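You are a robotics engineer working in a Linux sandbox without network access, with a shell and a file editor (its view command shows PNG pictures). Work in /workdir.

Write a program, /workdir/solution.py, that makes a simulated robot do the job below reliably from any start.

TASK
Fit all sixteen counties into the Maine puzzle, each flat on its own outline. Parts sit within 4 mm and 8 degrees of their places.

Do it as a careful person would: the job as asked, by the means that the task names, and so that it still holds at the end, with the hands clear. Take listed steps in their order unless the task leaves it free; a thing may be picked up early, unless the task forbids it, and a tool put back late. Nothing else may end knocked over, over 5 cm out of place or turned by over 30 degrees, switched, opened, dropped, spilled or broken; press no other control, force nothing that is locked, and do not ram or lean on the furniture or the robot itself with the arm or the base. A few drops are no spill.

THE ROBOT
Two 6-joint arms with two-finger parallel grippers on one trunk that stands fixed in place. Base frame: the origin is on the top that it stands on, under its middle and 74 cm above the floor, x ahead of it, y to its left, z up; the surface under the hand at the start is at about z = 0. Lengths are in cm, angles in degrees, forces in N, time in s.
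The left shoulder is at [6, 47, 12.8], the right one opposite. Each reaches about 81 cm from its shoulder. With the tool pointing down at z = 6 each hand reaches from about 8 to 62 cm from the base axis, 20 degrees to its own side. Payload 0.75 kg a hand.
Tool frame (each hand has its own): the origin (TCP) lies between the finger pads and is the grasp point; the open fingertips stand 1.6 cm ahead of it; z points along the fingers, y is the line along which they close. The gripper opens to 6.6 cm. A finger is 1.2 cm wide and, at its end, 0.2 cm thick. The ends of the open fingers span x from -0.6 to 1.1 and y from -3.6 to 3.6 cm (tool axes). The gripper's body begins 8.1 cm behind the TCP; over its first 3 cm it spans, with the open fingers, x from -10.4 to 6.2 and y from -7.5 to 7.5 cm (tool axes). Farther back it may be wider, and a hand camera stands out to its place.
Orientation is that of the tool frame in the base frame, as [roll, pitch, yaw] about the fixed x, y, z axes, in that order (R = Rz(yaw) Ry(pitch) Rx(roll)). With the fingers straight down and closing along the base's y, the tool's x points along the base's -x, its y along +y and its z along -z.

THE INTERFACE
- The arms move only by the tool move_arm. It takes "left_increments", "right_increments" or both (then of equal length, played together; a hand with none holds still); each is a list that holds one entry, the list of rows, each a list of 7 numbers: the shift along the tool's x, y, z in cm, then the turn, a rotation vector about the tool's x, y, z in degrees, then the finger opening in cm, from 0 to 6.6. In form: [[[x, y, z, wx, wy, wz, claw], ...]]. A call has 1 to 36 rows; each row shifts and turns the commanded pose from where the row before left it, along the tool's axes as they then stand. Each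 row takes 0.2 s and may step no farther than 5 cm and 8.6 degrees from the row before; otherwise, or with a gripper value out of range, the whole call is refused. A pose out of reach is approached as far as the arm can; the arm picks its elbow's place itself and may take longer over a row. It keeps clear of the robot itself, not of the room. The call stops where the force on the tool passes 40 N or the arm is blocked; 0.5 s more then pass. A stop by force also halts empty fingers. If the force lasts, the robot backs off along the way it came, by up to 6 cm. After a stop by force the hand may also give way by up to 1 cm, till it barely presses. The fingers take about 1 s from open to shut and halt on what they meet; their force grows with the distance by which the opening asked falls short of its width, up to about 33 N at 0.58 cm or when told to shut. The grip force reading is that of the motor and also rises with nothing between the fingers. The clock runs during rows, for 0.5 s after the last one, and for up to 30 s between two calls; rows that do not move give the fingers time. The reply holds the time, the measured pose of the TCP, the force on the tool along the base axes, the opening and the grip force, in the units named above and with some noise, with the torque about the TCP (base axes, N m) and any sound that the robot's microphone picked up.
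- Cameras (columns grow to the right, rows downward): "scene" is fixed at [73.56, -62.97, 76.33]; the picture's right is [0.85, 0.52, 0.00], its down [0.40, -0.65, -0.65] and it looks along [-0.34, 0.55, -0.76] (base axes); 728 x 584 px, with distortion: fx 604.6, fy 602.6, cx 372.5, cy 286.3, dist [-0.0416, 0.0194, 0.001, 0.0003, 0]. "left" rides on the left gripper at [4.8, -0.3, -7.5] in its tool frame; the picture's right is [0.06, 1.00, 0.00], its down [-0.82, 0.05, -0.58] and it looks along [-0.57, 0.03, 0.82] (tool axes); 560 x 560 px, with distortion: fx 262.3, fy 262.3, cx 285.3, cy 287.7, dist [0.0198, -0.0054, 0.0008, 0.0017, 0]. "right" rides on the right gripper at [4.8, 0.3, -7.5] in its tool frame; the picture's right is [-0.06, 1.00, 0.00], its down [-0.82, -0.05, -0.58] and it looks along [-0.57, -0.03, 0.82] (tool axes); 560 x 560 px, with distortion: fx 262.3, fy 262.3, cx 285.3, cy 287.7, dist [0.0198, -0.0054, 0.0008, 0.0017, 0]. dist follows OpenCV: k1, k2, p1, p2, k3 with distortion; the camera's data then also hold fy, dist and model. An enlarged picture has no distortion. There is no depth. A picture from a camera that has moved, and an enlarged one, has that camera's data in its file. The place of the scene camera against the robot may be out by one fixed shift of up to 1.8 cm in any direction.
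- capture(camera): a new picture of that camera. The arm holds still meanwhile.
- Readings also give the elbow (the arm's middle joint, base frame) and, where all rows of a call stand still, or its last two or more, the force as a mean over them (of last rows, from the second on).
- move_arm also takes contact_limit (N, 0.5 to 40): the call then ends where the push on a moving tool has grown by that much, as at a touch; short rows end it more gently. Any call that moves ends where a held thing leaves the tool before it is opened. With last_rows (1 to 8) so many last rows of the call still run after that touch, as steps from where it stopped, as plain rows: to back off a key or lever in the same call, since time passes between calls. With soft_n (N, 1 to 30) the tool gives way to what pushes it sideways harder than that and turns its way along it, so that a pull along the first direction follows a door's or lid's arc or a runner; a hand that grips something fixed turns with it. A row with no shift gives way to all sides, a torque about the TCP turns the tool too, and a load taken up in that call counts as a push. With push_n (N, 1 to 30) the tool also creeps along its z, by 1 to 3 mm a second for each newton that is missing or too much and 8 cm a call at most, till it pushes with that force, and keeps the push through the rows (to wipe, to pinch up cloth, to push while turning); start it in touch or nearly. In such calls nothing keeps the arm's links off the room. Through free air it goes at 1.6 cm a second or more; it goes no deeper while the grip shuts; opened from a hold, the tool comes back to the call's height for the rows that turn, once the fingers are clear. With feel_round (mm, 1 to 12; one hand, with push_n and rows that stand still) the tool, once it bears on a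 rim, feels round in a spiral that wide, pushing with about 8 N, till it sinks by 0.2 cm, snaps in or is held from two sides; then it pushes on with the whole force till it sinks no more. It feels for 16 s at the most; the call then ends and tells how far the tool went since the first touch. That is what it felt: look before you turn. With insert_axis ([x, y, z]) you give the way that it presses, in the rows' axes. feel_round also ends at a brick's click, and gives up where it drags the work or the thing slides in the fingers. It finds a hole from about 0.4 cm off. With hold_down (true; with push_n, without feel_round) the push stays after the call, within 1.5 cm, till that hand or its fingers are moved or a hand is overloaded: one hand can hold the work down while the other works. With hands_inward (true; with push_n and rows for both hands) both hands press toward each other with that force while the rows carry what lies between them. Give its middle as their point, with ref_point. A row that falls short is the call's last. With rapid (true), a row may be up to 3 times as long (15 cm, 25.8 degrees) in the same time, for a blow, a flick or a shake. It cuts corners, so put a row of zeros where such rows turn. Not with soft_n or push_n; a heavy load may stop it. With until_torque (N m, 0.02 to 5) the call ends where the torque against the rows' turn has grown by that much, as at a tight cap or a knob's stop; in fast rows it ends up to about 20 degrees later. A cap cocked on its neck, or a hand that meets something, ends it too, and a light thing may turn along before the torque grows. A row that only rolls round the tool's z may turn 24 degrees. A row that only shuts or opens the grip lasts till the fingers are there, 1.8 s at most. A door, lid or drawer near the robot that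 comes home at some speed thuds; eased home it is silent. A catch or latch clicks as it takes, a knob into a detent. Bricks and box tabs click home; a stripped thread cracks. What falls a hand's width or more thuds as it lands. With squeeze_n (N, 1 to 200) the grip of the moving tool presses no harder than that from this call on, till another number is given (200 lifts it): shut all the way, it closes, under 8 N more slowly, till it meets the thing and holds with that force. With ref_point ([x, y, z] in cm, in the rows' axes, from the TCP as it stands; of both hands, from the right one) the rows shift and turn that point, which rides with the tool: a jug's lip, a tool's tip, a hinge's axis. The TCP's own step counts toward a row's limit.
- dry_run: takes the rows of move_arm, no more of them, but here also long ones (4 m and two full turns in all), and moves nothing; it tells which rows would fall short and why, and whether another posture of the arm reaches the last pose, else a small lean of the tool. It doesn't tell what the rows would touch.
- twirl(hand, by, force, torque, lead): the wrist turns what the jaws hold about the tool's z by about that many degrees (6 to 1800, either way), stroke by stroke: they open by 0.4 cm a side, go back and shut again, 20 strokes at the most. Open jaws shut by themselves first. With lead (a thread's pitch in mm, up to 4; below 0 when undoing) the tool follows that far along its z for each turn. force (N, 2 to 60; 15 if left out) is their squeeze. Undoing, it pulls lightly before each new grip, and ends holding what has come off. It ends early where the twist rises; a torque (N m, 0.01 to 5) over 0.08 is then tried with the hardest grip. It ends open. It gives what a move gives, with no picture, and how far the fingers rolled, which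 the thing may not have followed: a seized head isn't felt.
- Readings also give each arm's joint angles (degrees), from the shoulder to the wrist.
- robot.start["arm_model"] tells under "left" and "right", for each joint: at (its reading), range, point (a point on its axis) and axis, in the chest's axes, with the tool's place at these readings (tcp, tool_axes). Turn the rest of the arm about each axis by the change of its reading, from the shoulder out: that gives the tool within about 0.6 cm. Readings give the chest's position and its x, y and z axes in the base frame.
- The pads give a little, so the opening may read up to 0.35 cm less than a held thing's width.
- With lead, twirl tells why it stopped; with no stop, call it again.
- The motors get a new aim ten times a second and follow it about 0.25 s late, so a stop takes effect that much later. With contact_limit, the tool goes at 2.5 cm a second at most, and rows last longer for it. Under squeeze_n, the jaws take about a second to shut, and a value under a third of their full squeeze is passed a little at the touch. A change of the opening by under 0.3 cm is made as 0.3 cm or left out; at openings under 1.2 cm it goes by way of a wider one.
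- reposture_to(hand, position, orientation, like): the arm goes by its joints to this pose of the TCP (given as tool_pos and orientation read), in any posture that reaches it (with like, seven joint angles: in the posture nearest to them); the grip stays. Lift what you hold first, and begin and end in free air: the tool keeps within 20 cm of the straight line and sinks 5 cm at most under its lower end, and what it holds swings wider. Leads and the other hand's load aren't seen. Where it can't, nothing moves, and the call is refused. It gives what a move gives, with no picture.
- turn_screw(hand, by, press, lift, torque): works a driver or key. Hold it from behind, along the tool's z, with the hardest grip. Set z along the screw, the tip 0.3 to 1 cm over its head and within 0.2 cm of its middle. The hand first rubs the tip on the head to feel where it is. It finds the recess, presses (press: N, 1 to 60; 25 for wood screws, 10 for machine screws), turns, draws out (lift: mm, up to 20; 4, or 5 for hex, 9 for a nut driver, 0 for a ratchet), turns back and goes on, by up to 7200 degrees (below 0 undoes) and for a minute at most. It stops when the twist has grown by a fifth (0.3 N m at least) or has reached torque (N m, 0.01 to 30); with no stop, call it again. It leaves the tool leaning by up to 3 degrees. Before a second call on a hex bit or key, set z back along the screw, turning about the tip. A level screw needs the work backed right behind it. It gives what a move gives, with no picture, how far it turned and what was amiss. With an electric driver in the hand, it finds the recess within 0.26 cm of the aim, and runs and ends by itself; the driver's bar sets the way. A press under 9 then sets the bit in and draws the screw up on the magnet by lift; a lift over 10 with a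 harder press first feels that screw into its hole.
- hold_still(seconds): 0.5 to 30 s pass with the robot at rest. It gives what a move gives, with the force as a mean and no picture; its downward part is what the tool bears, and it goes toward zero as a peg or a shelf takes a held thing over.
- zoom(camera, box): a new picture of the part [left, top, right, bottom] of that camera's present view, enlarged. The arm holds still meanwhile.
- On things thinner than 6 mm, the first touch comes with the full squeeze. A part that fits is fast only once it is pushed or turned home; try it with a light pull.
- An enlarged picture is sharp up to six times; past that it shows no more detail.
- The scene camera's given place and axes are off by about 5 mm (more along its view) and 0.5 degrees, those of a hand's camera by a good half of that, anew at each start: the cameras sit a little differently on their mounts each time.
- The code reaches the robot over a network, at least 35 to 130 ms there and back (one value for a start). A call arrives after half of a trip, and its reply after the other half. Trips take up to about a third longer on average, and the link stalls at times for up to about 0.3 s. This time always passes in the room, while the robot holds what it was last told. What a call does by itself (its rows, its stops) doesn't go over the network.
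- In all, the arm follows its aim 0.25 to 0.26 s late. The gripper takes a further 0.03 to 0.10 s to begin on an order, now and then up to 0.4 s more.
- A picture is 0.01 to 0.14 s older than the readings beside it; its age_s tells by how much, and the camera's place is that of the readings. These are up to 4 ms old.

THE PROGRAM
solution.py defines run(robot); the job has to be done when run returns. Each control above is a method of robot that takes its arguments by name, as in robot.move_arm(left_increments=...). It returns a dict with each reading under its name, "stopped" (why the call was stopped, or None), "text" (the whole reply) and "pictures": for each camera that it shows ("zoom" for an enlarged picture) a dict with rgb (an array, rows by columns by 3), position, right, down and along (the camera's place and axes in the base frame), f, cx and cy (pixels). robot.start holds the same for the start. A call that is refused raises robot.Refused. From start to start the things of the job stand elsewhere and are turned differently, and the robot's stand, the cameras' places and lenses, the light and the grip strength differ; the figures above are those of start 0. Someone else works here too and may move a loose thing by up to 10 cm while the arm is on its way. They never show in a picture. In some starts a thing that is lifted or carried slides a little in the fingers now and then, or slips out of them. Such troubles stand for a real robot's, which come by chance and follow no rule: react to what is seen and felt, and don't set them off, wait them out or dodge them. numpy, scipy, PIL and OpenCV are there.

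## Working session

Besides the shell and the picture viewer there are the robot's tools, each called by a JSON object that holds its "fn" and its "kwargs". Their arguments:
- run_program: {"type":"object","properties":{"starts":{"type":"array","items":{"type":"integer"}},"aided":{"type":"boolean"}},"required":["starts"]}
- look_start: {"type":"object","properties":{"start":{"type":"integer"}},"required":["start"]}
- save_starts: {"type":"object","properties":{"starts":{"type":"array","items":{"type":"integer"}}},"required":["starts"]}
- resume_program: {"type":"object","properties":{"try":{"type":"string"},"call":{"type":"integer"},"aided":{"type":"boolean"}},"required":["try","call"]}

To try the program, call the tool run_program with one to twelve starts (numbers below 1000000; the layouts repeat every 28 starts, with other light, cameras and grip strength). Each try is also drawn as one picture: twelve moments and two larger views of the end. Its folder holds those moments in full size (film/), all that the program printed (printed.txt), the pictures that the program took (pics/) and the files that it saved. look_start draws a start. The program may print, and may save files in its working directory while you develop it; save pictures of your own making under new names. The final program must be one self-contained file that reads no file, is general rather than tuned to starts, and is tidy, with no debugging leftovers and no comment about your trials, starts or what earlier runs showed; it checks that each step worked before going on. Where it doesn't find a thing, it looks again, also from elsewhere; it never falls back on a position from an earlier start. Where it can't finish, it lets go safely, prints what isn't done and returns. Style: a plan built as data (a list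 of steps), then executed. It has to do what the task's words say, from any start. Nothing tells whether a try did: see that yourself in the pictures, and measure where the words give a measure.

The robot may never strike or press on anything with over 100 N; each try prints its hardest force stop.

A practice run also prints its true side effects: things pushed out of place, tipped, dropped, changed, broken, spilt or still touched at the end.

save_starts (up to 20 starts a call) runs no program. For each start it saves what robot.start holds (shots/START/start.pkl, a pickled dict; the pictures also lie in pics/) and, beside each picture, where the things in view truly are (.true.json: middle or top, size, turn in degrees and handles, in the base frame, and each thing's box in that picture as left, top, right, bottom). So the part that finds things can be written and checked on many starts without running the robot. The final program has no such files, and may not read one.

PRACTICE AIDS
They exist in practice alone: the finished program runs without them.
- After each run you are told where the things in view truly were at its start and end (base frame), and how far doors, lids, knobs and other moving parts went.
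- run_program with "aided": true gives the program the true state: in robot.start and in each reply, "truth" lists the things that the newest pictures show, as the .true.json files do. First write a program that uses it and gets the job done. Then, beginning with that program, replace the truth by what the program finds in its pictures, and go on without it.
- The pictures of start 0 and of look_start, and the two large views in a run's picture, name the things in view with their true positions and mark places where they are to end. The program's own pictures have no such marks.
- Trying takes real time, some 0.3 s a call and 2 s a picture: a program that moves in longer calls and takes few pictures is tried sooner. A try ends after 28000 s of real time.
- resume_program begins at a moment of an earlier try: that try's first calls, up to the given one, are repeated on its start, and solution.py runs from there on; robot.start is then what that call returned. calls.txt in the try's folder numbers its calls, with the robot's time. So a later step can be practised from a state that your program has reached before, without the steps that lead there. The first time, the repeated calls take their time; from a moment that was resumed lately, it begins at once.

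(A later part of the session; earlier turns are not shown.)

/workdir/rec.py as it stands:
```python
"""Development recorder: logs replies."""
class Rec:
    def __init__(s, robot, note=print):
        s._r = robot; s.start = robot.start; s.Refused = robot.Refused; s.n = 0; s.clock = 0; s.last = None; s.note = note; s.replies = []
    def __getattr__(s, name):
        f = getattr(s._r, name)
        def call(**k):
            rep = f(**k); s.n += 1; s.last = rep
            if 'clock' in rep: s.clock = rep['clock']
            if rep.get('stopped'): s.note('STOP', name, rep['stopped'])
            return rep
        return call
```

```bash
cd /workdir && cat src/p3_arm.py src/p4_plan.py
```

```text
# -------------------------------------------------------------------------------------------------- arms

UPPER_ARM, FOREARM, HAND = 30.59, 30.0, 20.0
ELBOW_KINK = 11.31
WRIST_TO_TOOL = rot("y", 90)
POINTING_DOWN = rot("y", 180)
JOINT_LOW = np.array([-165, -98, ELBOW_KINK + 9, -160, 8, -166])
JOINT_HIGH = np.array([165, 66, 172, 160, 121, 166])
JOINT_JITTER = np.array([0.07, 0.10, 0.12, 0.06, 0.06, 0.06])
# How far off the model may be: joint zeros, the arm's foot (turn, shift), the camera on its mount (turn, shift).
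MODEL_SPREAD = np.array([4.0] * 6 + [1.0] * 3 + [1.5] * 3 + [0.4] * 3 + [0.3] * 3)
WIDE_OPEN = 6.6
SAFE_HEIGHT = FLOOR + KNOB_TOP + 1.0


def box(x, y, z):
    return np.array(list(itertools.product(x, y, z)), float)


def finger_solids(opening):
    solids = []
    for side in (-1, 1):
        inner = side * opening / 2
        solids.append(np.vstack([box((-0.55, 0.75), (inner, inner + side * 0.25), [1.75]),
                                 box((-2.3, 2.3), (inner, inner + side * 2.7), [-4.5]),
                                 box((-2.3, 2.3), (inner, inner + side * 2.7), [-8.0])]))
    return solids


BODY_SOLIDS = [box((-2.4, 2.4), (-7.5, 7.5), (-7.6, -11)), box((-4, 4), (-4.5, 4.5), (-8, -20)),
               np.vstack([box([4.0], (-1.3, 1.3), (-6.9, -10)), box([5.7], (-1.3, 1.3), [-6.8]),
                          box([6.9], (-1.3, 1.3), (-8.5, -10))]),
               np.vstack([box([-2], (-3, 3), (-9, -15)), box([-10.4], (-3, 3), (-10.5, -15)), box([-7], (-3, 3), [-8.1])])]


def jacobian(pose_at, q):
    now = pose_at(q)
    return np.array([step_between(now, pose_at(q + 0.01 * row)) / 0.01 for row in np.eye(6)]).T


def picture_pose(picture):
    u, _, v = np.linalg.svd(np.array([picture["right"], picture["down"], picture["along"]]).T)
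    return pose(u @ v, picture["position"])


class Camera:
    """Takes undistorted pictures of the whole view or of a part of it."""

    def __init__(self, robot, name):
        self.robot, self.name = robot, name
        picture = robot.start["pictures"][name]
        self.focal, self.centre = picture["f"], np.array([picture["cx"], picture["cy"]])
        self.size = np.array(picture["rgb"].shape[1::-1])
        self.gains = np.ones(3)
        self.pose = picture_pose(picture)

    def pixels(self, points):
        local = apply(inverse(self.pose), points)
        return self.focal * local[..., :2] / np.maximum(local[..., 2:], 0.5) + self.centre

    def look(self, points=None, most=6.0):
        """A view of everything, or one enlarged up to most times that holds the points."""
        middle, half = self.size / 2, self.size / 2
        if points is not None:
            pixels = np.clip(self.pixels(points), 0, self.size)
            half = half * np.clip((1.1 * np.ptp(pixels, axis=0) / self.size).max(), 1 / most, 1)
            middle = np.clip((pixels.min(0) + pixels.max(0)) / 2, half, self.size - half)
        corners = [int(round(value)) for value in (*(middle - half), *(middle + half))]
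        return View(self.robot.zoom(camera=self.name, box=corners)["pictures"]["zoom"], self.pose, self.gains)

    def balance(self, view, T=np.eye(4)):
        """Sets the colour gains so that the mat, which lies at T, comes out grey."""
        grey = view.typical_colour(apply(T, MAT_SPOTS))
        if grey is not None:
            change = np.clip(grey[1] * np.array([0.98, 1.0, 1.01]) / grey, 0.5, 2.0)
            view.image *= np.float32(change)
            self.gains = self.gains * change


class Arm:
    """One arm: its kinematic model, corrected by what its camera sees, and moves that allow for friction."""

    def __init__(self, robot, hand):
        self.robot, self.hand = robot, hand
        self.side = 1 if hand == "right" else -1
        self.shoulder = np.array([6.0, -47.0 * self.side, 12.8])
        self.camera = Camera(robot, hand)
        self.mount = inverse(self.read_pose(robot.start)) @ self.camera.pose
        self.base = np.eye(4)
        self.errors = np.zeros(18)
        self.foot = np.eye(4)
        self.sightings = []
        self.order = WIDE_OPEN
        self.take(robot.start)
        self.aim = self.joints.copy()
        self.bias, self.usual_bias = np.zeros(6), np.zeros(6)
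        self.load, self.held = None, np.eye(4)

    # The model.

    def read_pose(self, reply):
        angles = reply[self.hand + "_orientation"]
        return pose(Rotation.from_euler("xyz", angles, degrees=True).as_matrix(), reply[self.hand + "_tool_pos"])

    def take(self, reply):
        """Merges the readings of the joints and of the tool's pose."""
        q = np.delete(reply[self.hand + "_joint angles"], 2)
        weights = 1 / np.array([0.03] * 3 + [0.008] * 3)
        slopes = jacobian(lambda joints: self.links(joints)[2], q) * weights[:, None]
        miss = step_between(self.links(q)[2], self.read_pose(reply)) * weights
        self.joints = q + np.linalg.solve(slopes.T @ slopes + np.eye(6) / 0.04 ** 2, slopes.T @ miss)
        self.width = reply[self.hand + "_width"]
        self.refresh()

    def refresh(self):
        self.foot = self.footing(self.errors)
        self.camera.pose = self.camera_at(self.joints, self.errors)

    def links(self, q):
        """The elbow, the wrist and the tool's pose in the robot's frame, by the uncorrected model."""
        waist = rot("z", self.side * q[0])
        forearm = waist @ rot("y", q[1] + q[2] - 90)
        elbow = self.shoulder + UPPER_ARM * (waist @ rot("y", q[1] + ELBOW_KINK - 90))[:, 0]
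        wrist = elbow + FOREARM * forearm[:, 0]
        axes = forearm @ rot("x", self.side * q[3]) @ rot("y", q[4]) @ rot("x", self.side * q[5]) @ WRIST_TO_TOOL
        return elbow, wrist, pose(axes, wrist + HAND * axes[:, 2])

    def solve(self, T):
        wrist = T[:3, 3] - HAND * T[:3, 2] - self.shoulder
        span = np.linalg.norm(wrist)
        if not 2 < span < UPPER_ARM + FOREARM:
            return None
        waist, rise = np.degrees([np.arctan2(wrist[1], wrist[0]), np.arcsin(wrist[2] / span)])
        upper, lower = (np.degrees(np.arccos((a * a + span * span - b * b) / (2 * a * span)))
                        for a, b in ((UPPER_ARM, FOREARM), (FOREARM, UPPER_ARM)))
        m = (rot("z", waist) @ rot("y", lower - rise)).T @ T[:3, :3] @ WRIST_TO_TOOL.T
        twist, bend, roll = np.degrees([np.arctan2(m[1, 0], -m[2, 0]), np.arccos(np.clip(m[0, 0], -1, 1)),
                                        np.arctan2(m[0, 1], m[0, 2])])
        return np.array([self.side * waist, 90 - ELBOW_KINK - rise - upper, ELBOW_KINK + upper + lower,
                         self.side * twist, bend, self.side * roll])

    def footing(self, errors):
        return stepped(self.base @ pose(position=self.shoulder), errors[6:12]) @ pose(position=-self.shoulder)

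    def camera_at(self, q, errors):
        return stepped(self.footing(errors) @ self.links(q + errors[:6])[2] @ self.mount, errors[12:])

    def tool_at(self, q):
        return self.foot @ self.links(q + self.errors[:6])[2]

    @property
    def tool(self):
        return self.tool_at(self.joints)

    @property
    def root(self):
        return apply(self.foot, self.shoulder)

    def joints_for(self, T, slack=0.0):
        """The joint readings at which the tool truly stands at T, or None if it cannot."""
        q = self.solve(inverse(self.foot) @ T)
        if q is not None:
            q = q - self.errors[:6]
            if np.all(q > JOINT_LOW - slack) and np.all(q < JOINT_HIGH + slack):
                return q
        return None

    def leaning(self, position, lean, roll, aside=0.0):
        """A tool pose that points away from the shoulder by lean and is rolled about its own axis."""
        outward = np.asarray(position) - self.root
        heading = np.degrees(np.arctan2(outward[1], outward[0])) + aside
        return pose(rot("z", heading) @ rot("y", -lean) @ POINTING_DOWN @ rot("z", roll), position)

    def solids(self, margin=0.1):
        """Convex solids that hold the gripper and the arm."""
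        elbow, wrist, _ = self.links(self.joints + self.errors[:6])
        foot = self.shoulder * [1, 1, 0]
        chain = apply(self.foot, [foot, self.shoulder, elbow, wrist])
        pad = box((-1, 1), (-1, 1), (-1, 1))
        parts = [apply(self.tool, (solid[:, None] + margin * pad).reshape(-1, 3))
                 for solid in finger_solids(self.width) + BODY_SOLIDS]
        return parts + [np.vstack([a + 4.5 * pad, b + 4.5 * pad]) for a, b in zip(chain, chain[1:])]

    def learn(self, fit):
        """Adds a camera pose that was found on the frame, and fits the model to all of them."""
        spread = np.linalg.inv(fit.information + 1e-3 * np.eye(6)) + np.diag([0.03 ** 2] * 3 + [0.012 ** 2] * 3)
        self.sightings.append((self.joints.copy(), fit.pose, np.linalg.cholesky(np.linalg.inv(spread)).T))

        def misses(errors):
            return np.concatenate([weight @ step_between(seen, self.camera_at(q, errors))
                                   for q, seen, weight in self.sightings] + [errors / MODEL_SPREAD])

        self.errors = least_squares(misses, self.errors, x_scale=MODEL_SPREAD).x
        self.refresh()

    # Moves.

    def leverage(self, q):
        """How far out the weight hangs from the shoulder and from the elbow, in arm's lengths."""
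        elbow, wrist, tool = self.links(q)
        weight = 0.35 * elbow + 0.65 * (wrist + 6 * tool[:3, 2])
        outward = rot("z", self.side * q[0])[:, 0]
        return (weight - self.shoulder) @ outward / 50, (weight - elbow) @ outward / 25

    def sag(self, q):
        shoulder, elbow = self.leverage(q)
        return np.array([0, -1.4 * shoulder, -0.45 * elbow, 0, 0, 0])

    def friction(self, q):
        return np.array([0.36, 0.25 + 0.75 * max(self.leverage(q)[0], 0.2), 0.36, 0.14, 0.16, 0.3])

    def send(self, aims, stride=3.5):
        """Takes the commanded joints through these values; returns why the arm stopped short, or None."""
        rows, before, last = [], self.links(self.aim)[2], self.aim
        for aim in aims:
            for count in itertools.count(1):
                poses = [before] + [self.links(q)[2] for q in np.linspace(last, aim, count + 1)[1:]]
                steps = np.array([step_between(a, b) for a, b in zip(poses, poses[1:])])
                if (np.linalg.norm(steps[:, :3], axis=1).max() < 8.0
                        and np.linalg.norm(steps[:, 3:], axis=1).max() < stride):
                    break
            rows += [[*map(float, step[3:]), *map(float, step[:3]), self.order] for step in steps]
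            before, last = poses[-1], aim
        rows.append([0.0] * 6 + [self.order])
        for first in range(0, len(rows), 36):
            reply = self.robot.move_arm(**{self.hand + "_increments": [rows[first:first + 36]]})
            self.take(reply)
            if reply["stopped"]:
                self.aim, self.bias = self.joints.copy(), self.usual_bias.copy()
                return reply["stopped"]
        self.aim = last
        return None

    def drive(self, path, stride=3.5, free=True):
        """Takes the joints through these readings, leading each by its friction; one that stays is left slack.

        What else the joints lag by is learnt from moves in free air. That changes as the command travels.
        """
        before, aims = self.joints, []
        for q in path:
            aims.append(q + self.sag(q) + self.friction(q) * np.sign(q - before))
            way, before = np.sign(q - before), q
        change = step_between(self.links(self.aim)[2], self.links(aims[-1] + self.bias)[2])
        travel = np.linalg.norm(change[3:]) + 0.5 * np.linalg.norm(change[:3])
        self.bias = self.usual_bias + np.exp(-travel / 1.5) * (self.bias - self.usual_bias)
        start = self.joints
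        stopped = self.send([aim + self.bias for aim in aims], stride)
        if free and not stopped:
            lead, band = self.aim - self.joints - self.sag(self.joints), self.friction(self.joints)
            sliding = (way * (self.joints - start) > 0.07) | (np.abs(self.joints - start) > 2)
            stuck = np.where(way * (path[-1] - self.joints) > 0, lead - 0.85 * way * band,
                             np.clip(self.bias, lead - band, lead + band))
            self.bias = np.where(sliding & (way != 0), lead - way * band, stuck)
            self.usual_bias += 0.1 * np.clip(self.bias - self.usual_bias, -1, 1) * sliding
        return stopped

    def reposture(self, q):
        """Goes to these joint readings by an absolute order, after which the commanded pose is known."""
        T = self.links(q)[2]
        angles = Rotation.from_matrix(T[:3, :3]).as_euler("xyz", degrees=True)
        self.take(self.robot.reposture_to(hand=self.hand, position=T[:3, 3].tolist(), orientation=angles.tolist(),
                                          like=np.insert(q, 2, 0).tolist()))
        self.aim, self.bias = q, self.usual_bias.copy()

    def lowest(self, q):
        """The height of the lowest point of the gripper and its load at these joint readings."""
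        points = finger_solids(self.order) + BODY_SOLIDS
        if self.load:
            points.append(apply(self.held, at_height(self.load.outline, 0)))
        return apply(self.tool_at(q), np.vstack(points))[:, 2].min()

    def raised(self, q, height):
        """These joint readings, changed so that the tool stands at least that much higher."""
        if height <= 0:
            return q
        straight = self.joints_for(lifted(self.tool_at(q), height))
        if straight is not None and straight[2] > JOINT_LOW[2] + 6 and np.abs(straight - q).max() < 4 * height + 2:
            return straight
        reach = np.linalg.norm((self.tool_at(q)[:3, 3] - self.root)[:2])
        return q - np.eye(6)[1] * np.degrees(height / max(reach, 15))

    def travel(self, q, clear=SAFE_HEIGHT):
        """Rises clear of the knobs and goes across, to these joint readings or to above them."""
        start, end = (self.raised(joints, clear - self.lowest(joints)) for joints in (self.joints, q))
        count = 1 + int(np.abs(end - start).max() / 12)
        path = [self.raised(joints, clear - self.lowest(joints)) for joints in np.linspace(start, end, count + 1)]
        return self.drive(path[0 if self.lowest(self.joints) < clear else 1:], 4.0)

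    def error(self, target):
        """The step that takes the load, or else the tool, to the target."""
        return step_between(self.tool @ self.held, target)

    def move(self, target, stride=3.5, free=True):
        """Takes the load, or else the tool, straight to the target."""
        q = self.joints_for(target @ inverse(self.held), 2.0)
        return "out of reach" if q is None else self.drive([q], stride, free)

    def nudge(self, target, tolerance, free=True):
        """One step toward the target, by the joints that bring it nearest.

        Each joint that has to move adds some jitter, so those that are not needed stay put.
        """
        wanted = self.error(target) / tolerance
        slopes = jacobian(lambda q: self.tool_at(q) @ self.held, self.joints) / np.array(tolerance)[:, None]
        options = []
        for chosen in itertools.product((False, True), repeat=6):
            used = slopes * chosen
            change = np.linalg.solve(used.T @ used + 0.05 * np.eye(6), used.T @ wanted) * chosen
            cost = np.sum((used @ change - wanted) ** 2) + np.sum((used * JOINT_JITTER) ** 2)
            options.append((cost if any(chosen) else np.inf, tuple(change)))
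        return self.drive([self.joints + min(options)[1]], free=free)

    def settle(self, target, tolerance, tries=8):
        """Nudges until each part of the error lies within the tolerance; tells whether it does."""
        for attempt in range(tries + 1):
            if np.all(np.abs(self.error(target)) < tolerance):
                return True
            if attempt == tries or self.nudge(target, tolerance):
                return False

    def grip(self, opening):
        self.order = opening
        self.send([])


# ---------------------------------------------------------------------------------------------- planning

PICK_OPENING, TIGHT_OPENING = 3.0, 1.9


def room(outline, others, shifts):
    """How far the outline, in the frame's coordinates, keeps from the rim and the others at each shift."""
    moved = outline + shifts[:, None]
    gaps = [-signed_distance(RIM, moved).max(1), signed_distance(outline, RIM - shifts[:, None]).min(1)]
    for other in others:
        gaps += [signed_distance(other, moved).min(1), signed_distance(outline, other - shifts[:, None]).min(1)]
    return np.min(gaps, 0)


def way_in(piece, others, leaning):
    """Where to lower the piece with most room, where to slide it from there, and that room.

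    The leaning is the shift from its outline that would leave most room for the pieces still to come.
    """
    outline = piece.footprint(piece.home)
    others = [other for other in others if signed_distance(outline, other).min() < 2]
    near = grid_points((-0.25, -0.25), (0.26, 0.26), 0.025, 0).reshape(-1, 3)[:, :2]
    near_room = room(outline, others, near)
    goal = near[np.argmin(np.linalg.norm(near - leaning, axis=1) + 5 * np.maximum(0.035 - near_room, 0))]
    shifts = np.vstack([near, grid_points((-1.2, -1.2), (1.21, 1.21), 0.1, 0).reshape(-1, 3)[:, :2]])
    rooms = room(outline, others, shifts)
    least = min(0.02, room(outline, others, goal[None])[0] - 0.01)
    best = next(k for k in np.argsort(0.05 * np.linalg.norm(shifts - goal, axis=1) - np.minimum(rooms, 0.35))
                if room(outline, others, np.linspace(goal, shifts[k], 10)).min() >= least)
    return shifted(piece.home, [*shifts[best], 0]), shifted(piece.home, [*goal, 0]), rooms[best]


def grasp_pose(heading, lean):
    """The tool's pose, in a piece's coordinates, with the knob between the fingertips."""
    axes = rot("z", heading) @ rot("y", -lean) @ POINTING_DOWN
    past_knob = (0.9 - 0.65 * abs(np.sin(np.radians(lean)))) / np.cos(np.radians(lean))
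    return pose(axes, 2.0 * UP - axes @ [0.1, 0, 1.75 - past_knob])


GRASPS = [grasp_pose(heading, lean) for lean in (-55, -48, -42, -35, -28, -20, -10, 0, 10, 20, 28, 35, 42, 48, 55)
          for heading in range(0, 360, 10)]


@functools.lru_cache
def gripper_faces(opening):
    return [np.unique(ConvexHull(solid).equations.round(4), axis=0)
            for solid in [np.vstack(finger_solids(opening))] + BODY_SOLIDS]


def gripper_gap(tool, opening, balls):
    """How far the gripper keeps from these balls (x, y, z, radius)."""
    local = apply(inverse(tool), balls[:, :3])
    return min(((local @ faces[:, :3].T + faces[:, 3]).max(1) - balls[:, 3]).min() for faces in gripper_faces(opening))


def grasp_cost(arm, tool, opening, balls, eye):
    """How awkward it is for the arm to work at that pose; infinite where it cannot."""
    q = arm.joints_for(tool)
    if q is None or arm.joints_for(lifted(tool, 1.5)) is None:
        return np.inf
    gap = gripper_gap(tool, opening, balls)
    if gap < 0.05 or apply(tool, np.vstack(BODY_SOLIDS))[:, 2].min() < 2.6:
        return np.inf
    limits = np.minimum(q - JOINT_LOW, JOINT_HIGH - q)
    camera_slant = tilt_of(tool @ pose(rot("y", 155)))
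    in_the_way = unit(eye - tool[:3, 3]) @ -tool[:3, 2] > 0.8
    return ((35 / (q[2] - ELBOW_KINK)) ** 2 + (18 / q[4]) ** 2 + np.sum(np.maximum(1 - limits / 8, 0) ** 2) * 2
            + (tilt_of(tool @ pose(POINTING_DOWN)) / 35) ** 2 + (camera_slant / 55) ** 4
            + 4 * max(1 - gap / 0.35, 0) ** 2 + 0.3 * in_the_way)
```

```bash
cd /workdir && cat src/p5_job.py; cat dev_solution.py
```

```text
# ----------------------------------------------------------------------------------------------- the job

PARKED = np.array([62.0, -35.0, 125.0, 0.0, 75.0, 0.0])
# Where a hand looks at the frame from: place (x toward its own side), lean, roll, heading of the lean.
FRAME_VIEWS = [((2, 10, 15), 15, 0, 0), ((6, 6, 10), 20, 80, 25), ((-4, 9, 9), 25, 160, 0), ((2, -3, 9), 35, 150, -20),
               ((8, 0, 8), 5, -80, 0), ((3, 4, 8), 30, -155, 35), ((-3, 14, 7), 5, -30, 0), ((20, 6, 16), 15, 20, 0)]
LOOKOUTS = [(25, 0, 80, 0, 85, 0), (48, 10, 68, 0, 85, 0), (0, 5, 75, 0, 85, 0), (55, -25, 105, 0, 100, 90)]
TABLE = np.array([-62.0, -30.0]), np.array([62.0, 48.0])


class Job:
    def __init__(self, robot):
        self.scene = Camera(robot, "scene")
        self.arms = {hand: Arm(robot, hand) for hand in ("right", "left")}
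        self.pieces = {name: Piece(name) for name in COUNTIES}
        self.frame = np.eye(4)

    # Seeing.

    def look(self, camera, points=None, most=6.0):
        view = camera.look(points, most)
        return view.without([solid for arm in self.arms.values()
                             for solid in (arm.solids()[:2] if camera is arm.camera else arm.solids(0.2))])

    def others(self, piece=None):
        return [other for other in self.pieces.values() if other is not piece and other.pose is not None]

    def near(self, piece, T, margin=3.0):
        return [other for other in self.others(piece)
                if np.linalg.norm(other.pose[:2, 3] - T[:2, 3]) < piece.radius + other.radius + margin]

    def ground(self, point):
        """The height on which a piece would lie there."""
        local = apply(inverse(self.frame), point)
        if signed_distance(FRAME, local) < 0:
            return FLOOR if signed_distance(RIM, local) < 0 else FRAME_TOP
        return MAT_TOP if signed_distance(MAT, point) < 0 else 0.0

    def fit_piece(self, piece, views, spread, reaches):
        edges = piece_edges(piece, self.frame, self.near(piece, piece.pose))
        return Fit(edges, views, piece.pose, spread, reaches)

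    def move_frame(self, T):
        """Notes the frame's new pose; what lies in it goes along."""
        for piece in self.others():
            if signed_distance(FRAME, apply(inverse(self.frame), piece.pose[:3, 3])) < 0 and piece.pose[2, 3] < 2:
                piece.pose = T @ inverse(self.frame) @ piece.pose
        self.frame = T

    def fit_frame(self, view, guess, reaches):
        view = view.without_pieces(self.others(), 0.15)
        return Fit(frame_edges, [view], guess, (0.001, 0.001, 3, 1, 1, 0.001), reaches)

    def track_frame(self):
        """Finds the frame again with the scene camera."""
        view = self.look(self.scene, apply(self.frame, at_height(1.15 * FRAME, FRAME_TOP)))
        fit = self.fit_frame(view, self.frame, (0.6, 0.3, 0.15, 0.1))
        if fit.share < 0.6:
            rough, _ = spot_frame(self.look(self.scene), self.frame[:2, 3] - 15, self.frame[:2, 3] + 15)
            view = self.look(self.scene, apply(rough, at_height(1.15 * FRAME, FRAME_TOP)))
            fit = self.fit_frame(view, rough, (1.5, 0.8, 0.4, 0.2, 0.12, 0.1))
        if fit.share > 0.6 and fit.count > 60:
            self.move_frame(fit.pose)
            return True
        return False

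    def identify(self, piece, camera, around):
        """Looks closely near that point; tells whether the piece is there."""
        around = np.r_[around[:2], self.ground(around)]
        view = self.look(camera, around + (piece.radius + 2) * box((-1, 1), (-1, 1), [0]))
        fit = recognise(view, piece, self.frame, self.near(piece, pose(position=around)), around)
        note('identify', piece.name, camera.name, fit and (fit.count, round(fit.share, 2), brief(fit.pose)), pic=(view, [(piece, fit.pose)] if fit else []))  #D
        if fit is None or fit.share < 0.66 or fit.count < 25:
            return False
        piece.pose = fit.pose
        return True

    def search(self, camera, pieces):
        """Seeks the pieces in all that the camera shows; returns those not found."""
        view = self.look(camera)
        for piece in pieces:
            piece.pose = None
        for piece in pieces:
            rest = view.without_pieces(self.others(), 0.1)
            for guess in spot_piece(rest, piece, *TABLE, MAT_TOP, 0.2, 3):
                if self.identify(piece, camera, guess[:3, 3]):
                    break
        return [piece for piece in pieces if piece.pose is None]

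    def find(self, pieces):
        """Seeks the pieces with the scene camera, then with the hands' cameras from above."""
        missing = self.search(self.scene, pieces)
        for lookout in LOOKOUTS:
            for arm in self.arms.values():
                if missing:
                    self.make_way(arm)
                    arm.order = WIDE_OPEN
                    arm.travel(np.array(lookout, float))
                    missing = self.search(arm.camera, missing)
        return not missing

    # Setting up.

    def park(self):
        for arm in self.arms.values():
            arm.reposture(PARKED)
        return True

    def make_way(self, arm):
        for other in self.arms.values():
            if other is not arm and np.abs(other.joints - PARKED).max() > 8:
                other.travel(PARKED)

    def find_frame(self):
        view = self.look(self.scene)
        frame, _ = spot_frame(view, (20, -25), (65, 25))
        self.scene.balance(view, frame)
        self.scene.pose = inverse(frame) @ self.scene.pose
        for arm in self.arms.values():
            arm.base = inverse(frame)
            arm.refresh()
        view = self.look(self.scene, at_height(1.15 * FRAME, FRAME_TOP))
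        self.scene.pose = locate_camera([view], self.frame, [2] * 6, (1.5, 0.8, 0.4, 0.2, 0.12, 0.1)).pose
        quarters = [self.look(self.scene, at_height(FRAME / 2 + corner / 2, FRAME_TOP)) for corner in FRAME]
        fit = locate_camera(quarters, self.frame, [2] * 6, (0.15, 0.1, 0.07))
        self.scene.pose = fit.pose
        return fit.share > 0.7

    def calibrate(self, hand):
        """Looks at the frame from several sides to learn where the hand truly is."""
        arm = self.arms[hand]
        for (x, y, z), lean, roll, aside in FRAME_VIEWS:
            place = apply(self.frame, (-arm.side * x, y, z))
            poses = (arm.leaning(place, lean + more, arm.side * roll, arm.side * aside) for more in range(0, 40, 5))
            q = next((q for q in map(arm.joints_for, poses) if q is not None), None)
            if q is None:
                continue
            arm.travel(q)
            view = self.look(arm.camera)
            if not self.track_frame():
                continue
            if not arm.sightings:
                arm.camera.balance(view)
            reaches = (3, 2.2, 1.5, 1, 0.6, 0.35, 0.2, 0.12, 0.1)[0 if len(arm.sightings) < 3 else 2:]
            fit = locate_camera([view], self.frame, [4] * 3 + [2] * 3, reaches)
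            note('calib', hand, fit.count, round(fit.share, 2), step_between(view.pose, fit.pose))  #D
            if fit.share > 0.7 and fit.count > 150:
                view.pose = fit.pose
                arm.camera.balance(view)
                arm.learn(fit)
        arm.travel(PARKED)
        return len(arm.sightings) >= 5

    def survey(self):
        return self.find(list(self.pieces.values()))

    # Choosing a grasp.

    def obstacles(self, piece):
        """Balls for the knobs and the edges of the other pieces, the frame's edge and the arms' feet."""
        balls = [[*apply(other.pose, z * UP), 0.6] for other in self.others(piece) for z in (1.3, 2.2)]
        balls += [[*corner, 0] for other in self.others(piece) for corner in apply(other.pose, at_height(other.outline, THICKNESS))]
        balls += [[*point, 0] for point in apply(self.frame, at_height(sample_outline(FRAME, 1.0, 0)[0], FRAME_TOP))]
        balls += [[*(arm.root - depth * UP), 7.5] for arm in self.arms.values() for depth in (0, 5, 10)]
        return np.array(balls)

    def costs(self, arm, piece, T, opening, grasps=GRASPS):
        balls = self.obstacles(piece)
        return np.array([grasp_cost(arm, T @ grasp, opening, balls, self.scene.pose[:3, 3]) for grasp in grasps])

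    def free_spots(self, piece):
        """Level places where the piece can lie at any angle, well apart from the others."""
        spots = []
        for x, y, _ in grid_points((-40, -12), (41, 37), 4, 0).reshape(-1, 3):
            local = apply(inverse(self.frame), (x, y, 0))
            edge_of_mat = signed_distance(MAT, np.array([x, y]))
            robot = apply(inverse(self.arms["right"].base), (x, y, 0))
            if any(np.linalg.norm(other.footprint() - (x, y), axis=1).min() < piece.radius + 2.5 for other in self.others(piece)):
                continue
            if signed_distance(RIM, local) < -piece.radius - 0.7:
                spots.append((x, y, FLOOR))
            elif signed_distance(FRAME, local) > piece.radius + 1.5 and abs(edge_of_mat) > piece.radius + 1 and robot[0] > 17:
                spots.append((x, y, MAT_TOP if edge_of_mat < 0 else 0.0))
        return spots

    def choose(self, piece):
        """An arm, a grasp and, if it cannot take the piece straight home, a spot to set it down on the way."""
        picks = {hand: self.costs(arm, piece, piece.pose, TIGHT_OPENING + 0.4) for hand, arm in self.arms.items()}
        puts = {hand: self.costs(arm, piece, self.frame @ piece.home, TIGHT_OPENING) for hand, arm in self.arms.items()}
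        options = [(np.min(0.4 * picks[hand] + puts[hand]), hand, np.argmin(0.4 * picks[hand] + puts[hand]), None)
                   for hand in self.arms]
        detour = 2.5
        best_pick, best_put = (min(costs[hand].min() for hand in self.arms) for costs in (picks, puts))
        if min(option[0] for option in options) > 0.4 * best_pick + best_put + detour:
            first, second = (min(self.arms, key=lambda hand: costs[hand].min()) for costs in (picks, puts))
            middle = (self.arms[first].root + self.arms[second].root + 2 * self.frame[:3, 3]) / 4
            firsts, seconds = np.argsort(picks[first])[:30:3], np.argsort(puts[second])[:30:3]
            for spot in sorted(self.free_spots(piece), key=lambda spot: np.linalg.norm(spot - middle))[:6]:
                for yaw in range(0, 360, 30):
                    T = flat_pose(*spot, yaw)
                    there = 0.4 * (picks[first][firsts] + self.costs(self.arms[first], piece, T, PICK_OPENING, [GRASPS[k] for k in firsts]))
                    back = puts[second][seconds] + 0.4 * self.costs(self.arms[second], piece, T, PICK_OPENING, [GRASPS[k] for k in seconds])
                    options.append((there.min() + back.min() + detour, first, firsts[there.argmin()], T))
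        cost, hand, index, spot = min(options, key=lambda option: option[0])
        return (self.arms[hand], GRASPS[index], spot, cost) if np.isfinite(cost) else None

    # Handling.

    def resight(self, arm, piece, spread=(3, 3, 5, 0.4, 0.4, 0.3), reaches=(0.4, 0.25) + FINE):
        """Refines the piece's pose with the hand's camera; tells whether it is seen there."""
        view = self.look(arm.camera, apply(piece.pose, (piece.radius + 1) * box((-1, 1), (-1, 1), [0])), 3)
        fit = self.fit_piece(piece, [view], spread, reaches)
        note('resight', piece.name, fit.count, round(fit.share, 2), step_between(piece.pose, fit.pose), 'doubt', fit.doubt, pic=(view, [(piece, fit.pose)]))  #D
        if fit.share < 0.55 or fit.count < 20:
            return False
        piece.pose = fit.pose
        return True

    def pick(self, arm, piece, grasp):
        """Takes the piece by its knob; tells whether it is held."""
        self.make_way(arm)
        balls = self.obstacles(piece)
        arm.order = next((opening for opening in (PICK_OPENING, 2.6, 2.2)
                          if gripper_gap(piece.pose @ grasp, opening, balls) > 0.4), TIGHT_OPENING)
        arm.held = inverse(grasp)
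        arm.travel(arm.joints_for(piece.pose @ grasp))
        if not self.identify(piece, arm.camera, piece.pose[:3, 3]):
            return False
        arm.move(lifted(piece.pose, 1.8))
        arm.settle(lifted(piece.pose, 1.8), (3, 3, 4, 0.2, 0.2, 0.5), 4)
        if not self.resight(arm, piece):
            return False
        arm.move(piece.pose, 0.6)
        arm.settle(piece.pose, (2, 2, 4, 0.17, 0.17, 0.17), 5)
        note('at grasp', arm.error(piece.pose))  #D
        arm.grip(0.0)
        note('width', arm.width)  #D
        if not 0.45 < arm.width < 1.5:
            self.release(arm)
            return False
        arm.load, arm.held = piece, inverse(arm.tool) @ piece.pose
        arm.held[1, 3] = inverse(grasp)[1, 3]
        return True

    def release(self, arm):
        """Opens the fingers a little and rises clear of the knobs."""
        if arm.load:
            arm.load.pose = arm.tool @ arm.held
        arm.load = None
        arm.grip(TIGHT_OPENING)
        arm.drive([arm.raised(arm.joints, SAFE_HEIGHT - arm.lowest(arm.joints))], 1.5)

    def check_load(self, arm):
        """Measures how the piece sits in the hand; tells whether it is still there."""
        piece = arm.load
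        piece.pose = arm.tool @ arm.held
        if arm.width < 0.45:
            return False
        if self.resight(arm, piece, (3, 3, 5, 0.2, 0.2, 0.2), (0.5, 0.3) + FINE):
            arm.held = inverse(arm.tool) @ piece.pose
        return True

    def set_down(self, arm, spot):
        arm.travel(arm.joints_for(spot @ inverse(arm.held), 3.0))
        if not self.check_load(arm):
            return False
        arm.move(lifted(spot, 0.6))
        arm.settle(lifted(spot, 0.6), (2, 2, 5, 0.3, 0.3, 0.3), 3)
        arm.move(spot, 0.4, free=False)
        return True

    def inspect(self, arm, piece):
        """Measures the piece and those beside it against the frame, with the hand's camera and the scene camera."""
        if arm.load:
            piece.pose = arm.tool @ arm.held
        wide = self.look(self.scene, apply(piece.pose, (piece.radius + 4) * box((-1, 1), (-1, 1), [0])))
        fit = self.fit_frame(wide, self.frame, FINE)
        note('frame', fit.count, round(fit.share, 2), step_between(self.frame, fit.pose)[2:5])  #D
        if fit.share > 0.6 and fit.count > 40:
            self.move_frame(fit.pose)
        close = self.look(arm.camera)
        fit = locate_camera([close.without_pieces(self.others(), 0.25)], self.frame, [0.5] * 6, (0.4, 0.25) + FINE)
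        note('camera', fit.count, round(fit.share, 2), step_between(close.pose, fit.pose), 'doubt', fit.doubt)  #D
        _LOG.setdefault('cam', []).append((_LOG['r'].n, arm.hand, arm.joints.copy(), arm.aim.copy(), close.pose, fit.pose, fit.information, fit.share, bool(arm.load)))  #D
        if fit.share < 0.5 or fit.count < 50:
            return False
        if arm.load:
            piece.pose = fit.pose @ inverse(close.pose) @ arm.tool @ arm.held
        close.pose = fit.pose
        for v in (close, wide): f = self.fit_piece(piece, [v], (2, 2, 3, 0.2, 0.2, 0.2), (0.35,) + FINE); note('   single', f.count, round(f.share, 2), step_between(self.frame @ piece.home, f.pose))  #D
        fit = self.fit_piece(piece, [close, wide], (2, 2, 3, 0.2, 0.2, 0.2), (0.35,) + FINE)
        note('piece', fit.count, round(fit.share, 2), 'vs home', step_between(self.frame @ piece.home, fit.pose), 'change', step_between(piece.pose, fit.pose), 'doubt', fit.doubt, pic=(close, [(piece, fit.pose)]))  #D
        note(pic=(wide, [(piece, fit.pose)]))  #D
        if fit.share < 0.5 or fit.count < 20:
            return False
        piece.pose = fit.pose
        if arm.load:
            arm.held = inverse(arm.tool) @ piece.pose
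        return True

    def height_over_floor(self, piece):
        """How far the highest point of the piece's underside lies over the floor of the frame."""
        return apply(piece.pose, at_height(piece.outline, 0))[:, 2].max() - FLOOR

    def insert(self, arm, piece, leaning):
        """Lowers the piece where it has most room and slides it to its place."""
        others = [other.footprint(inverse(self.frame) @ other.pose) for other in self.others(piece)]
        entry, goal, space = way_in(piece, others, leaning)
        note('way in', entry[:2, 3] - piece.home[:2, 3], goal[:2, 3] - piece.home[:2, 3], round(space, 2))  #D
        arm.travel(arm.joints_for(self.frame @ entry @ inverse(arm.held), 3.0))
        if not self.track_frame() or not self.check_load(arm):
            return False
        tilt = np.degrees(0.12 / piece.radius)
        for attempt in range(4):
            arm.move(self.frame @ lifted(entry, 1.15))
            arm.settle(self.frame @ lifted(entry, 1.15), (tilt, tilt, 1.0, 0.15, 0.15, 0.25), 4)
            if not self.inspect(arm, piece):
                return False
            slack = np.clip(0.4 * space, 0.04, 0.12)
            tolerance = (tilt, tilt, np.degrees(0.7 * slack / piece.radius), slack, slack, 0.2)
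            arm.settle(self.frame @ lifted(entry, 1.0), tolerance, 10)
            note('hover', arm.error(self.frame @ lifted(entry, 1.0)))  #D
            arm.move(self.frame @ entry, 0.3, free=False)
            note('lowered', arm.error(self.frame @ entry))  #D
            for _ in range(6):
                if arm.error(self.frame @ entry)[5] > -0.2:
                    break
                arm.nudge(self.frame @ entry, tolerance, free=False)
                note('pressed', arm.error(self.frame @ entry))  #D
            if not self.inspect(arm, piece):
                return False
            if self.height_over_floor(piece) < 0.42:
                break
        else:
            return False
        for _ in range(6):
            error = arm.error(self.frame @ goal)
            note('slide', error)  #D
            if np.abs(error[3:5]).max() < 0.05 and abs(error[2]) < tolerance[2] * 1.5:
                break
            arm.nudge(self.frame @ lifted(goal, 0.05), (tilt, tilt, tolerance[2], 0.05, 0.05, 0.15), free=False)
        return True

    def is_seated(self, piece):
        error = step_between(self.frame @ piece.home, piece.pose)
        return np.linalg.norm(error[3:5]) < 0.32 and abs(error[2]) < 5 and self.height_over_floor(piece) < 0.25

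    def fit(self, name, leaning):
        """Brings the piece to its place, wherever it lies."""
        piece = self.pieces[name]
        for attempt in range(6):
            if piece.pose is None and not self.find([piece]):
                return False
            choice = self.choose(piece)
            if choice is None:
                return False
            arm, grasp, spot, cost = choice
            note('=====', name, attempt, arm.hand, 'lean', round(tilt_of(grasp @ pose(POINTING_DOWN))), 'cost', round(cost, 1), spot is not None and brief(spot))  #D
            if not self.pick(arm, piece, grasp):
                piece.pose = None
                arm.travel(PARKED)
                continue
            origin = piece.pose
            done = self.insert(arm, piece, leaning) if spot is None else self.set_down(arm, spot)
            if not done and arm.width > 0.45:
                note('BACK')  #D
                self.set_down(arm, origin)
            self.release(arm)
            if not done:
                piece.pose = None
                arm.travel(PARKED)
            elif spot is None and self.inspect(arm, piece) and self.is_seated(piece):
                return True
        return False


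PLAN = [
    ("park",), ("find_frame",), ("calibrate", "right"), ("calibrate", "left"), ("survey",),
    ("fit", "York", (0.0, -0.12)), ("fit", "Oxford", (-0.07, -0.02)), ("fit", "Cumberland", (-0.11, -0.07)),
    ("fit", "Aroostook", (0.0, 0.07)), ("fit", "Washington", (0.04, -0.06)), ("fit", "Hancock", (0.03, 0.06)),
    ("fit", "Penobscot", (0.05, 0.0)), ("fit", "Piscataquis", (0.05, 0.13)), ("fit", "Somerset", (0.09, 0.15)),
    ("fit", "Waldo", (0.09, 0.05)), ("fit", "Knox", (0.06, 0.1)), ("fit", "Lincoln", (0.13, 0.0)),
    ("fit", "Sagadahoc", (-0.09, -0.09)), ("fit", "Androscoggin", (-0.1, -0.14)), ("fit", "Kennebec", (0.14, -0.02)),
    ("fit", "Franklin", (0.0, 0.0)),
]
import sys; sys.path.insert(0,'/workdir')
from lib import *
import lib
from rec import Rec
def run(robot):
    r=Rec(robot,note); job=Job(r); start_log(r,job); D=[]
    drive=Arm.drive
    def logged(s,path,stride=3.5,free=True):
        q0=s.joints.copy(); out=drive(s,path,stride,free); D.append((r.n,s.hand,q0,np.array(path),s.aim.copy(),s.joints.copy(),free,bool(s.load),s.bias.copy(),s.usual_bias.copy())); return out
    Arm.drive=logged
    for step,*args in PLAN:
        ok=getattr(job,step)(*args); note('STEP',step,*args[:1],ok,round(r.clock))
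        pickle.dump((D,lib._LOG.get('cam'),{h:(a.sightings,a.errors,a.base,a.mount) for h,a in job.arms.items()}),open('drives.pkl','wb'))
    print('done')
```

```bash
cd /workdir && cat lib.py rec.py digest.py show.py; ls runs | tail -30; cat t13.py t16.py t17.py
```

```text
import pickle,json,time,glob,os
for _f in sorted(glob.glob('/workdir/src/p[0-9]_*.py')): exec(compile(open(_f).read(),_f,'exec'))
np.set_printoptions(suppress=True,precision=3,linewidth=220)
def picpose(p):
    R=np.array([p['right'],p['down'],p['along']]).T; u,_,v=np.linalg.svd(R); return pose(u@v,p['position'])
def truth_frame(T):
    f=T['puzzle frame']; return flat_pose(*f['centre'][:2],0,f['yaw'])
def truth_piece(T,p):
    t=T[p.name.lower()+' piece']; mid=(p.outline.max(0)+p.outline.min(0))/2
    R=rot('z',t['yaw']); return inverse(truth_frame(T))@pose(R,np.array(t['centre'][:2]+[t['foot_top_z'][0]])-R@np.r_[mid,0])
def draw_piece(im,v,p,T,col=(255,255,255),k=1):
    for z in (0,THICKNESS):
        cv2.polylines(im,[np.int32(16*(k*(v.project(apply(T,at_height(p.outline,z)))+.5)-.5))],True,col,1,cv2.LINE_AA,4)
    cv2.polylines(im,[cv2.convexHull(np.int32(16*(k*(v.project(knob_solid(T,0))+.5)-.5)))],True,col,1,cv2.LINE_AA,4)
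def bgr(v): return np.ascontiguousarray(np.uint8(np.clip(v.image,0,255))[...,::-1])
def sheet(ims,n,path='/workdir/view/a.png',w=400):
    ims=[cv2.resize(i,(w,w*ims[0].shape[0]//ims[0].shape[1]),interpolation=cv2.INTER_AREA) for i in ims]; ims+=[ims[0]*0]*(-len(ims)%n)
    cv2.imwrite(path,np.vstack([np.hstack(ims[i:i+n]) for i in range(0,len(ims),n)]))
_LOG={'f':None,'r':None,'n':0}
def brief(T): return np.r_[T[:3,3],yaw_of(T),tilt_of(T)].round(2)
def note(*a,pic=None):
    if _LOG['f'] is None: return
    tag=''
    if pic:
        v,items=pic; _LOG['n']+=1; tag=f" <{_LOG['n']}>"; im=bgr(v); im[v.hidden>0]=im[v.hidden>0]*.6+[0,0,60]
        for p,T in items: draw_piece(im,v,p,T)
        os.makedirs('dbg',exist_ok=True); job=_LOG.get('job'); w=copy.copy(v); w.image=cv2.imencode('.png',np.uint8(np.clip(v.image*.8,0,255)))[1]; w.hidden=cv2.imencode('.png',v.hidden)[1]
        pickle.dump((w.__dict__,[(p.name,T) for p,T in items],job.frame,{n:p.pose for n,p in job.pieces.items()},a[:1]),open(f"dbg/{_LOG['n']:03d}.pkl",'wb')); cv2.imwrite(f"dbg/{_LOG['n']:03d}.jpg",im)
    if a or tag: print(f"[{_LOG['r'].n}]",*[np.array2string(x,precision=2,max_line_width=200,separator=' ').replace('  ',' ') if isinstance(x,np.ndarray) else x for x in a],tag,file=_LOG['f'],flush=True)
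def start_log(r,job): _LOG.update(f=open('log.txt','w'),r=r,n=0,job=job)
def load_dbg(run,k):
    d,items,frame,poses,a=pickle.load(open(f'/workdir/runs/{run}/dbg/{k:03d}.pkl','rb')); v=View.__new__(View); v.__dict__.update(d)
    v.image=np.float32(cv2.imdecode(v.image,-1))/.8; v.hidden=cv2.imdecode(v.hidden,-1)
    job=Job.__new__(Job); job.frame=frame; job.pieces={n:Piece(n) for n in COUNTIES}
    for n,T in poses.items(): job.pieces[n].pose=T
    return v,[(job.pieces[n],T) for n,T in items],job,a
def draw_matches(v,edges,T,reach=.08,k=2):
    im=cv2.resize(bgr(v),None,fx=k,fy=k,interpolation=cv2.INTER_CUBIC); im[cv2.resize(v.hidden,None,fx=k,fy=k,interpolation=0)>0]//=2
    for (pts,px,nr,n),col in zip(edges(v,T,reach),((255,0,0),(0,0,255))):
        for a,b in zip(v.project(apply(T,pts)),px):
            cv2.circle(im,tuple(np.int32((k*(b+.5)-.5)*16)),24,col,-1,cv2.LINE_AA,4); cv2.circle(im,tuple(np.int32((k*(a+.5)-.5)*16)),10,(255,255,255),-1,cv2.LINE_AA,4)
    return im
"""Development recorder: logs replies."""
class Rec:
    def __init__(s, robot, note=print):
        s._r = robot; s.start = robot.start; s.Refused = robot.Refused; s.n = 0; s.clock = 0; s.last = None; s.note = note; s.replies = []
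    def __getattr__(s, name):
        f = getattr(s._r, name)
        def call(**k):
            rep = f(**k); s.n += 1; s.last = rep
            if 'clock' in rep: s.clock = rep['clock']
            if rep.get('stopped'): s.note('STOP', name, rep['stopped'])
            return rep
        return call
import sys,re
for d in sys.argv[1:]:
    L=open(f'runs/{d}/log.txt').read().splitlines(); out=[]; n=0
    for l in L:
        if '=====' in l: n+=1
        if 'STOP' in l: out.append('  '+l[:160])
        m=re.match(r'\[(\d+)\] STEP (\w+) (\w+)? ?(\w+) (\d+)',l)
        if m:
            out.append(f"{m[3] if m[2]=='fit' else m[2]}:{'ok' if 'True' in l else 'FAIL'}{n if n>1 else ''}@{m[1]}"); n=0
    print(d,' '.join(out))
import sys,cv2,numpy as np
d=sys.argv[1]; ids=sys.argv[2].split(','); n=int(sys.argv[3]) if len(sys.argv)>3 else 3; w=int(sys.argv[4]) if len(sys.argv)>4 else 460
ims=[]
for i in ids:
    im=cv2.imread(f'runs/{d}/dbg/{int(i):03d}.jpg'); h=im.shape[0]*w//im.shape[1]; im=cv2.resize(im,(w,h),interpolation=cv2.INTER_AREA); im=np.pad(im,((0,w-h),(0,0),(0,0))); cv2.putText(im,i,(4,16),0,.6,(0,255,255),2); ims.append(im)
ims+=[ims[0]*0]*(-len(ims)%n)
cv2.imwrite('view/a.png',np.vstack([np.hstack(ims[i:i+n]) for i in range(0,len(ims),n)]))
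002_start1
004_start0
005_start0
005_start14
005_start20
005_start9
006_start12
006_start4
007_start12
007_start4
008_start4
014_start26
014_start4
014_start72
015_start26
016_start12
017_start12
018_start12
018_start4
019_start1
019_start12
019_start4
019_start7
020_start7
from lib import *
import sys
ORDER='York Cumberland Oxford Aroostook Washington Hancock Penobscot Piscataquis Somerset Waldo Knox Lincoln Sagadahoc Androscoggin Kennebec Franklin'.split()
class R: pass
def setup(st):
    r=R(); r.start=pickle.load(open(f'shots/{st}/start.pkl','rb')); job=Job(r)
    T={t['name']:t for c in ('scene','left','right') for t in json.load(open(f'shots/{st}/pics/000_{c}.true.json'))['things']}
    F=truth_frame(T); job.scene.pose=inverse(F)@job.scene.pose
    for a in job.arms.values(): a.base=inverse(F); a.refresh()
    for p in job.pieces.values():
        if p.name.lower()+' piece' in T: p.pose=truth_piece(T,p)
    return job,F
if __name__=='__main__':
  for st in map(int,sys.argv[1:]):
    job,F=setup(st); out=[]; t=time.time()
    for n in ORDER:
        p=job.pieces[n]; s=n[:4]+':'
        if p.pose is None: p.pose=p.home; continue
        for k in range(3):
            c=job.choose(p)
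            if c is None: s+='NONE'; break
            a,g,spot,cost=c; s+=f'{a.hand[0]}{tilt_of(g@pose(POINTING_DOWN)):.0f}/{cost:.1f}'
            if spot is None: break
            p.pose=spot; s+='>'
        p.pose=p.home; out.append(s)
    print(st,F[:2,3],f'{time.time()-t:.0f}s',' '.join(out),flush=True)
from lib import *
import sys,re
for run in sys.argv[1:]:
    out=[];seen=set()
    for l in open(f'runs/{run}/log.txt'):
        m=re.match(r'\[\d+\] identify (\w+) (\w+) (None|\((\d+), ([\d.]+)).*<(\d+)>',l)
        if not m or m[3]=='None': continue
        v,items,job,a=load_dbg(run,int(m[6])); p,T=items[0]
        key=(m[1],m[2],tuple(np.round(T[:2,3]/2)))
        if key in seen: continue
        seen.add(key)
        v=v.without([knob_solid(o.pose) for o in job.others(p) if np.linalg.norm(o.pose[:2,3]-T[:2,3])>1.5])
        f=recognise(v,p,np.r_[T[:2,3],job.ground(T[:3,3])])
        if f is None or f.share<.88: out.append(f"{m[6]}:{m[1][:4]}/{m[2][0]} {m[5]}>{f and round(f.share,2)}")
    print(run,len(seen),' | '.join(out),flush=True)
from lib import *
import sys
ims=[]
for spec in sys.argv[1:]:
    run,k=spec.split(':'); v,items,job,a=load_dbg(run,int(k)); p,T=items[0]
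    if a and a[0]=='identify':
        f=recognise(v,p,np.r_[T[:2,3],job.ground(T[:3,3])]); T=f.pose
    im=draw_matches(v,piece_edges(p),T,.08); draw_piece(im,v,p,T,(0,255,255),2) if len(sys.argv)<0 else 0
    c=np.clip(v.project(T[:3,3]).astype(int),0,v.size); r=int(max(60,min(270,1.15*p.radius*v.scale(T[:3,3]))))
    im=np.pad(im,((600,600),(600,600),(0,0))); im=cv2.resize(im[600+2*(c[1]-r):600+2*(c[1]+r),600+2*(c[0]-r):600+2*(c[0]+r)],(400,400),interpolation=cv2.INTER_AREA)
    cv2.putText(im,spec[4:]+' '+p.name[:5],(4,16),0,.55,(0,255,0),2); ims.append(im)
sheet(ims,4,w=340)
```

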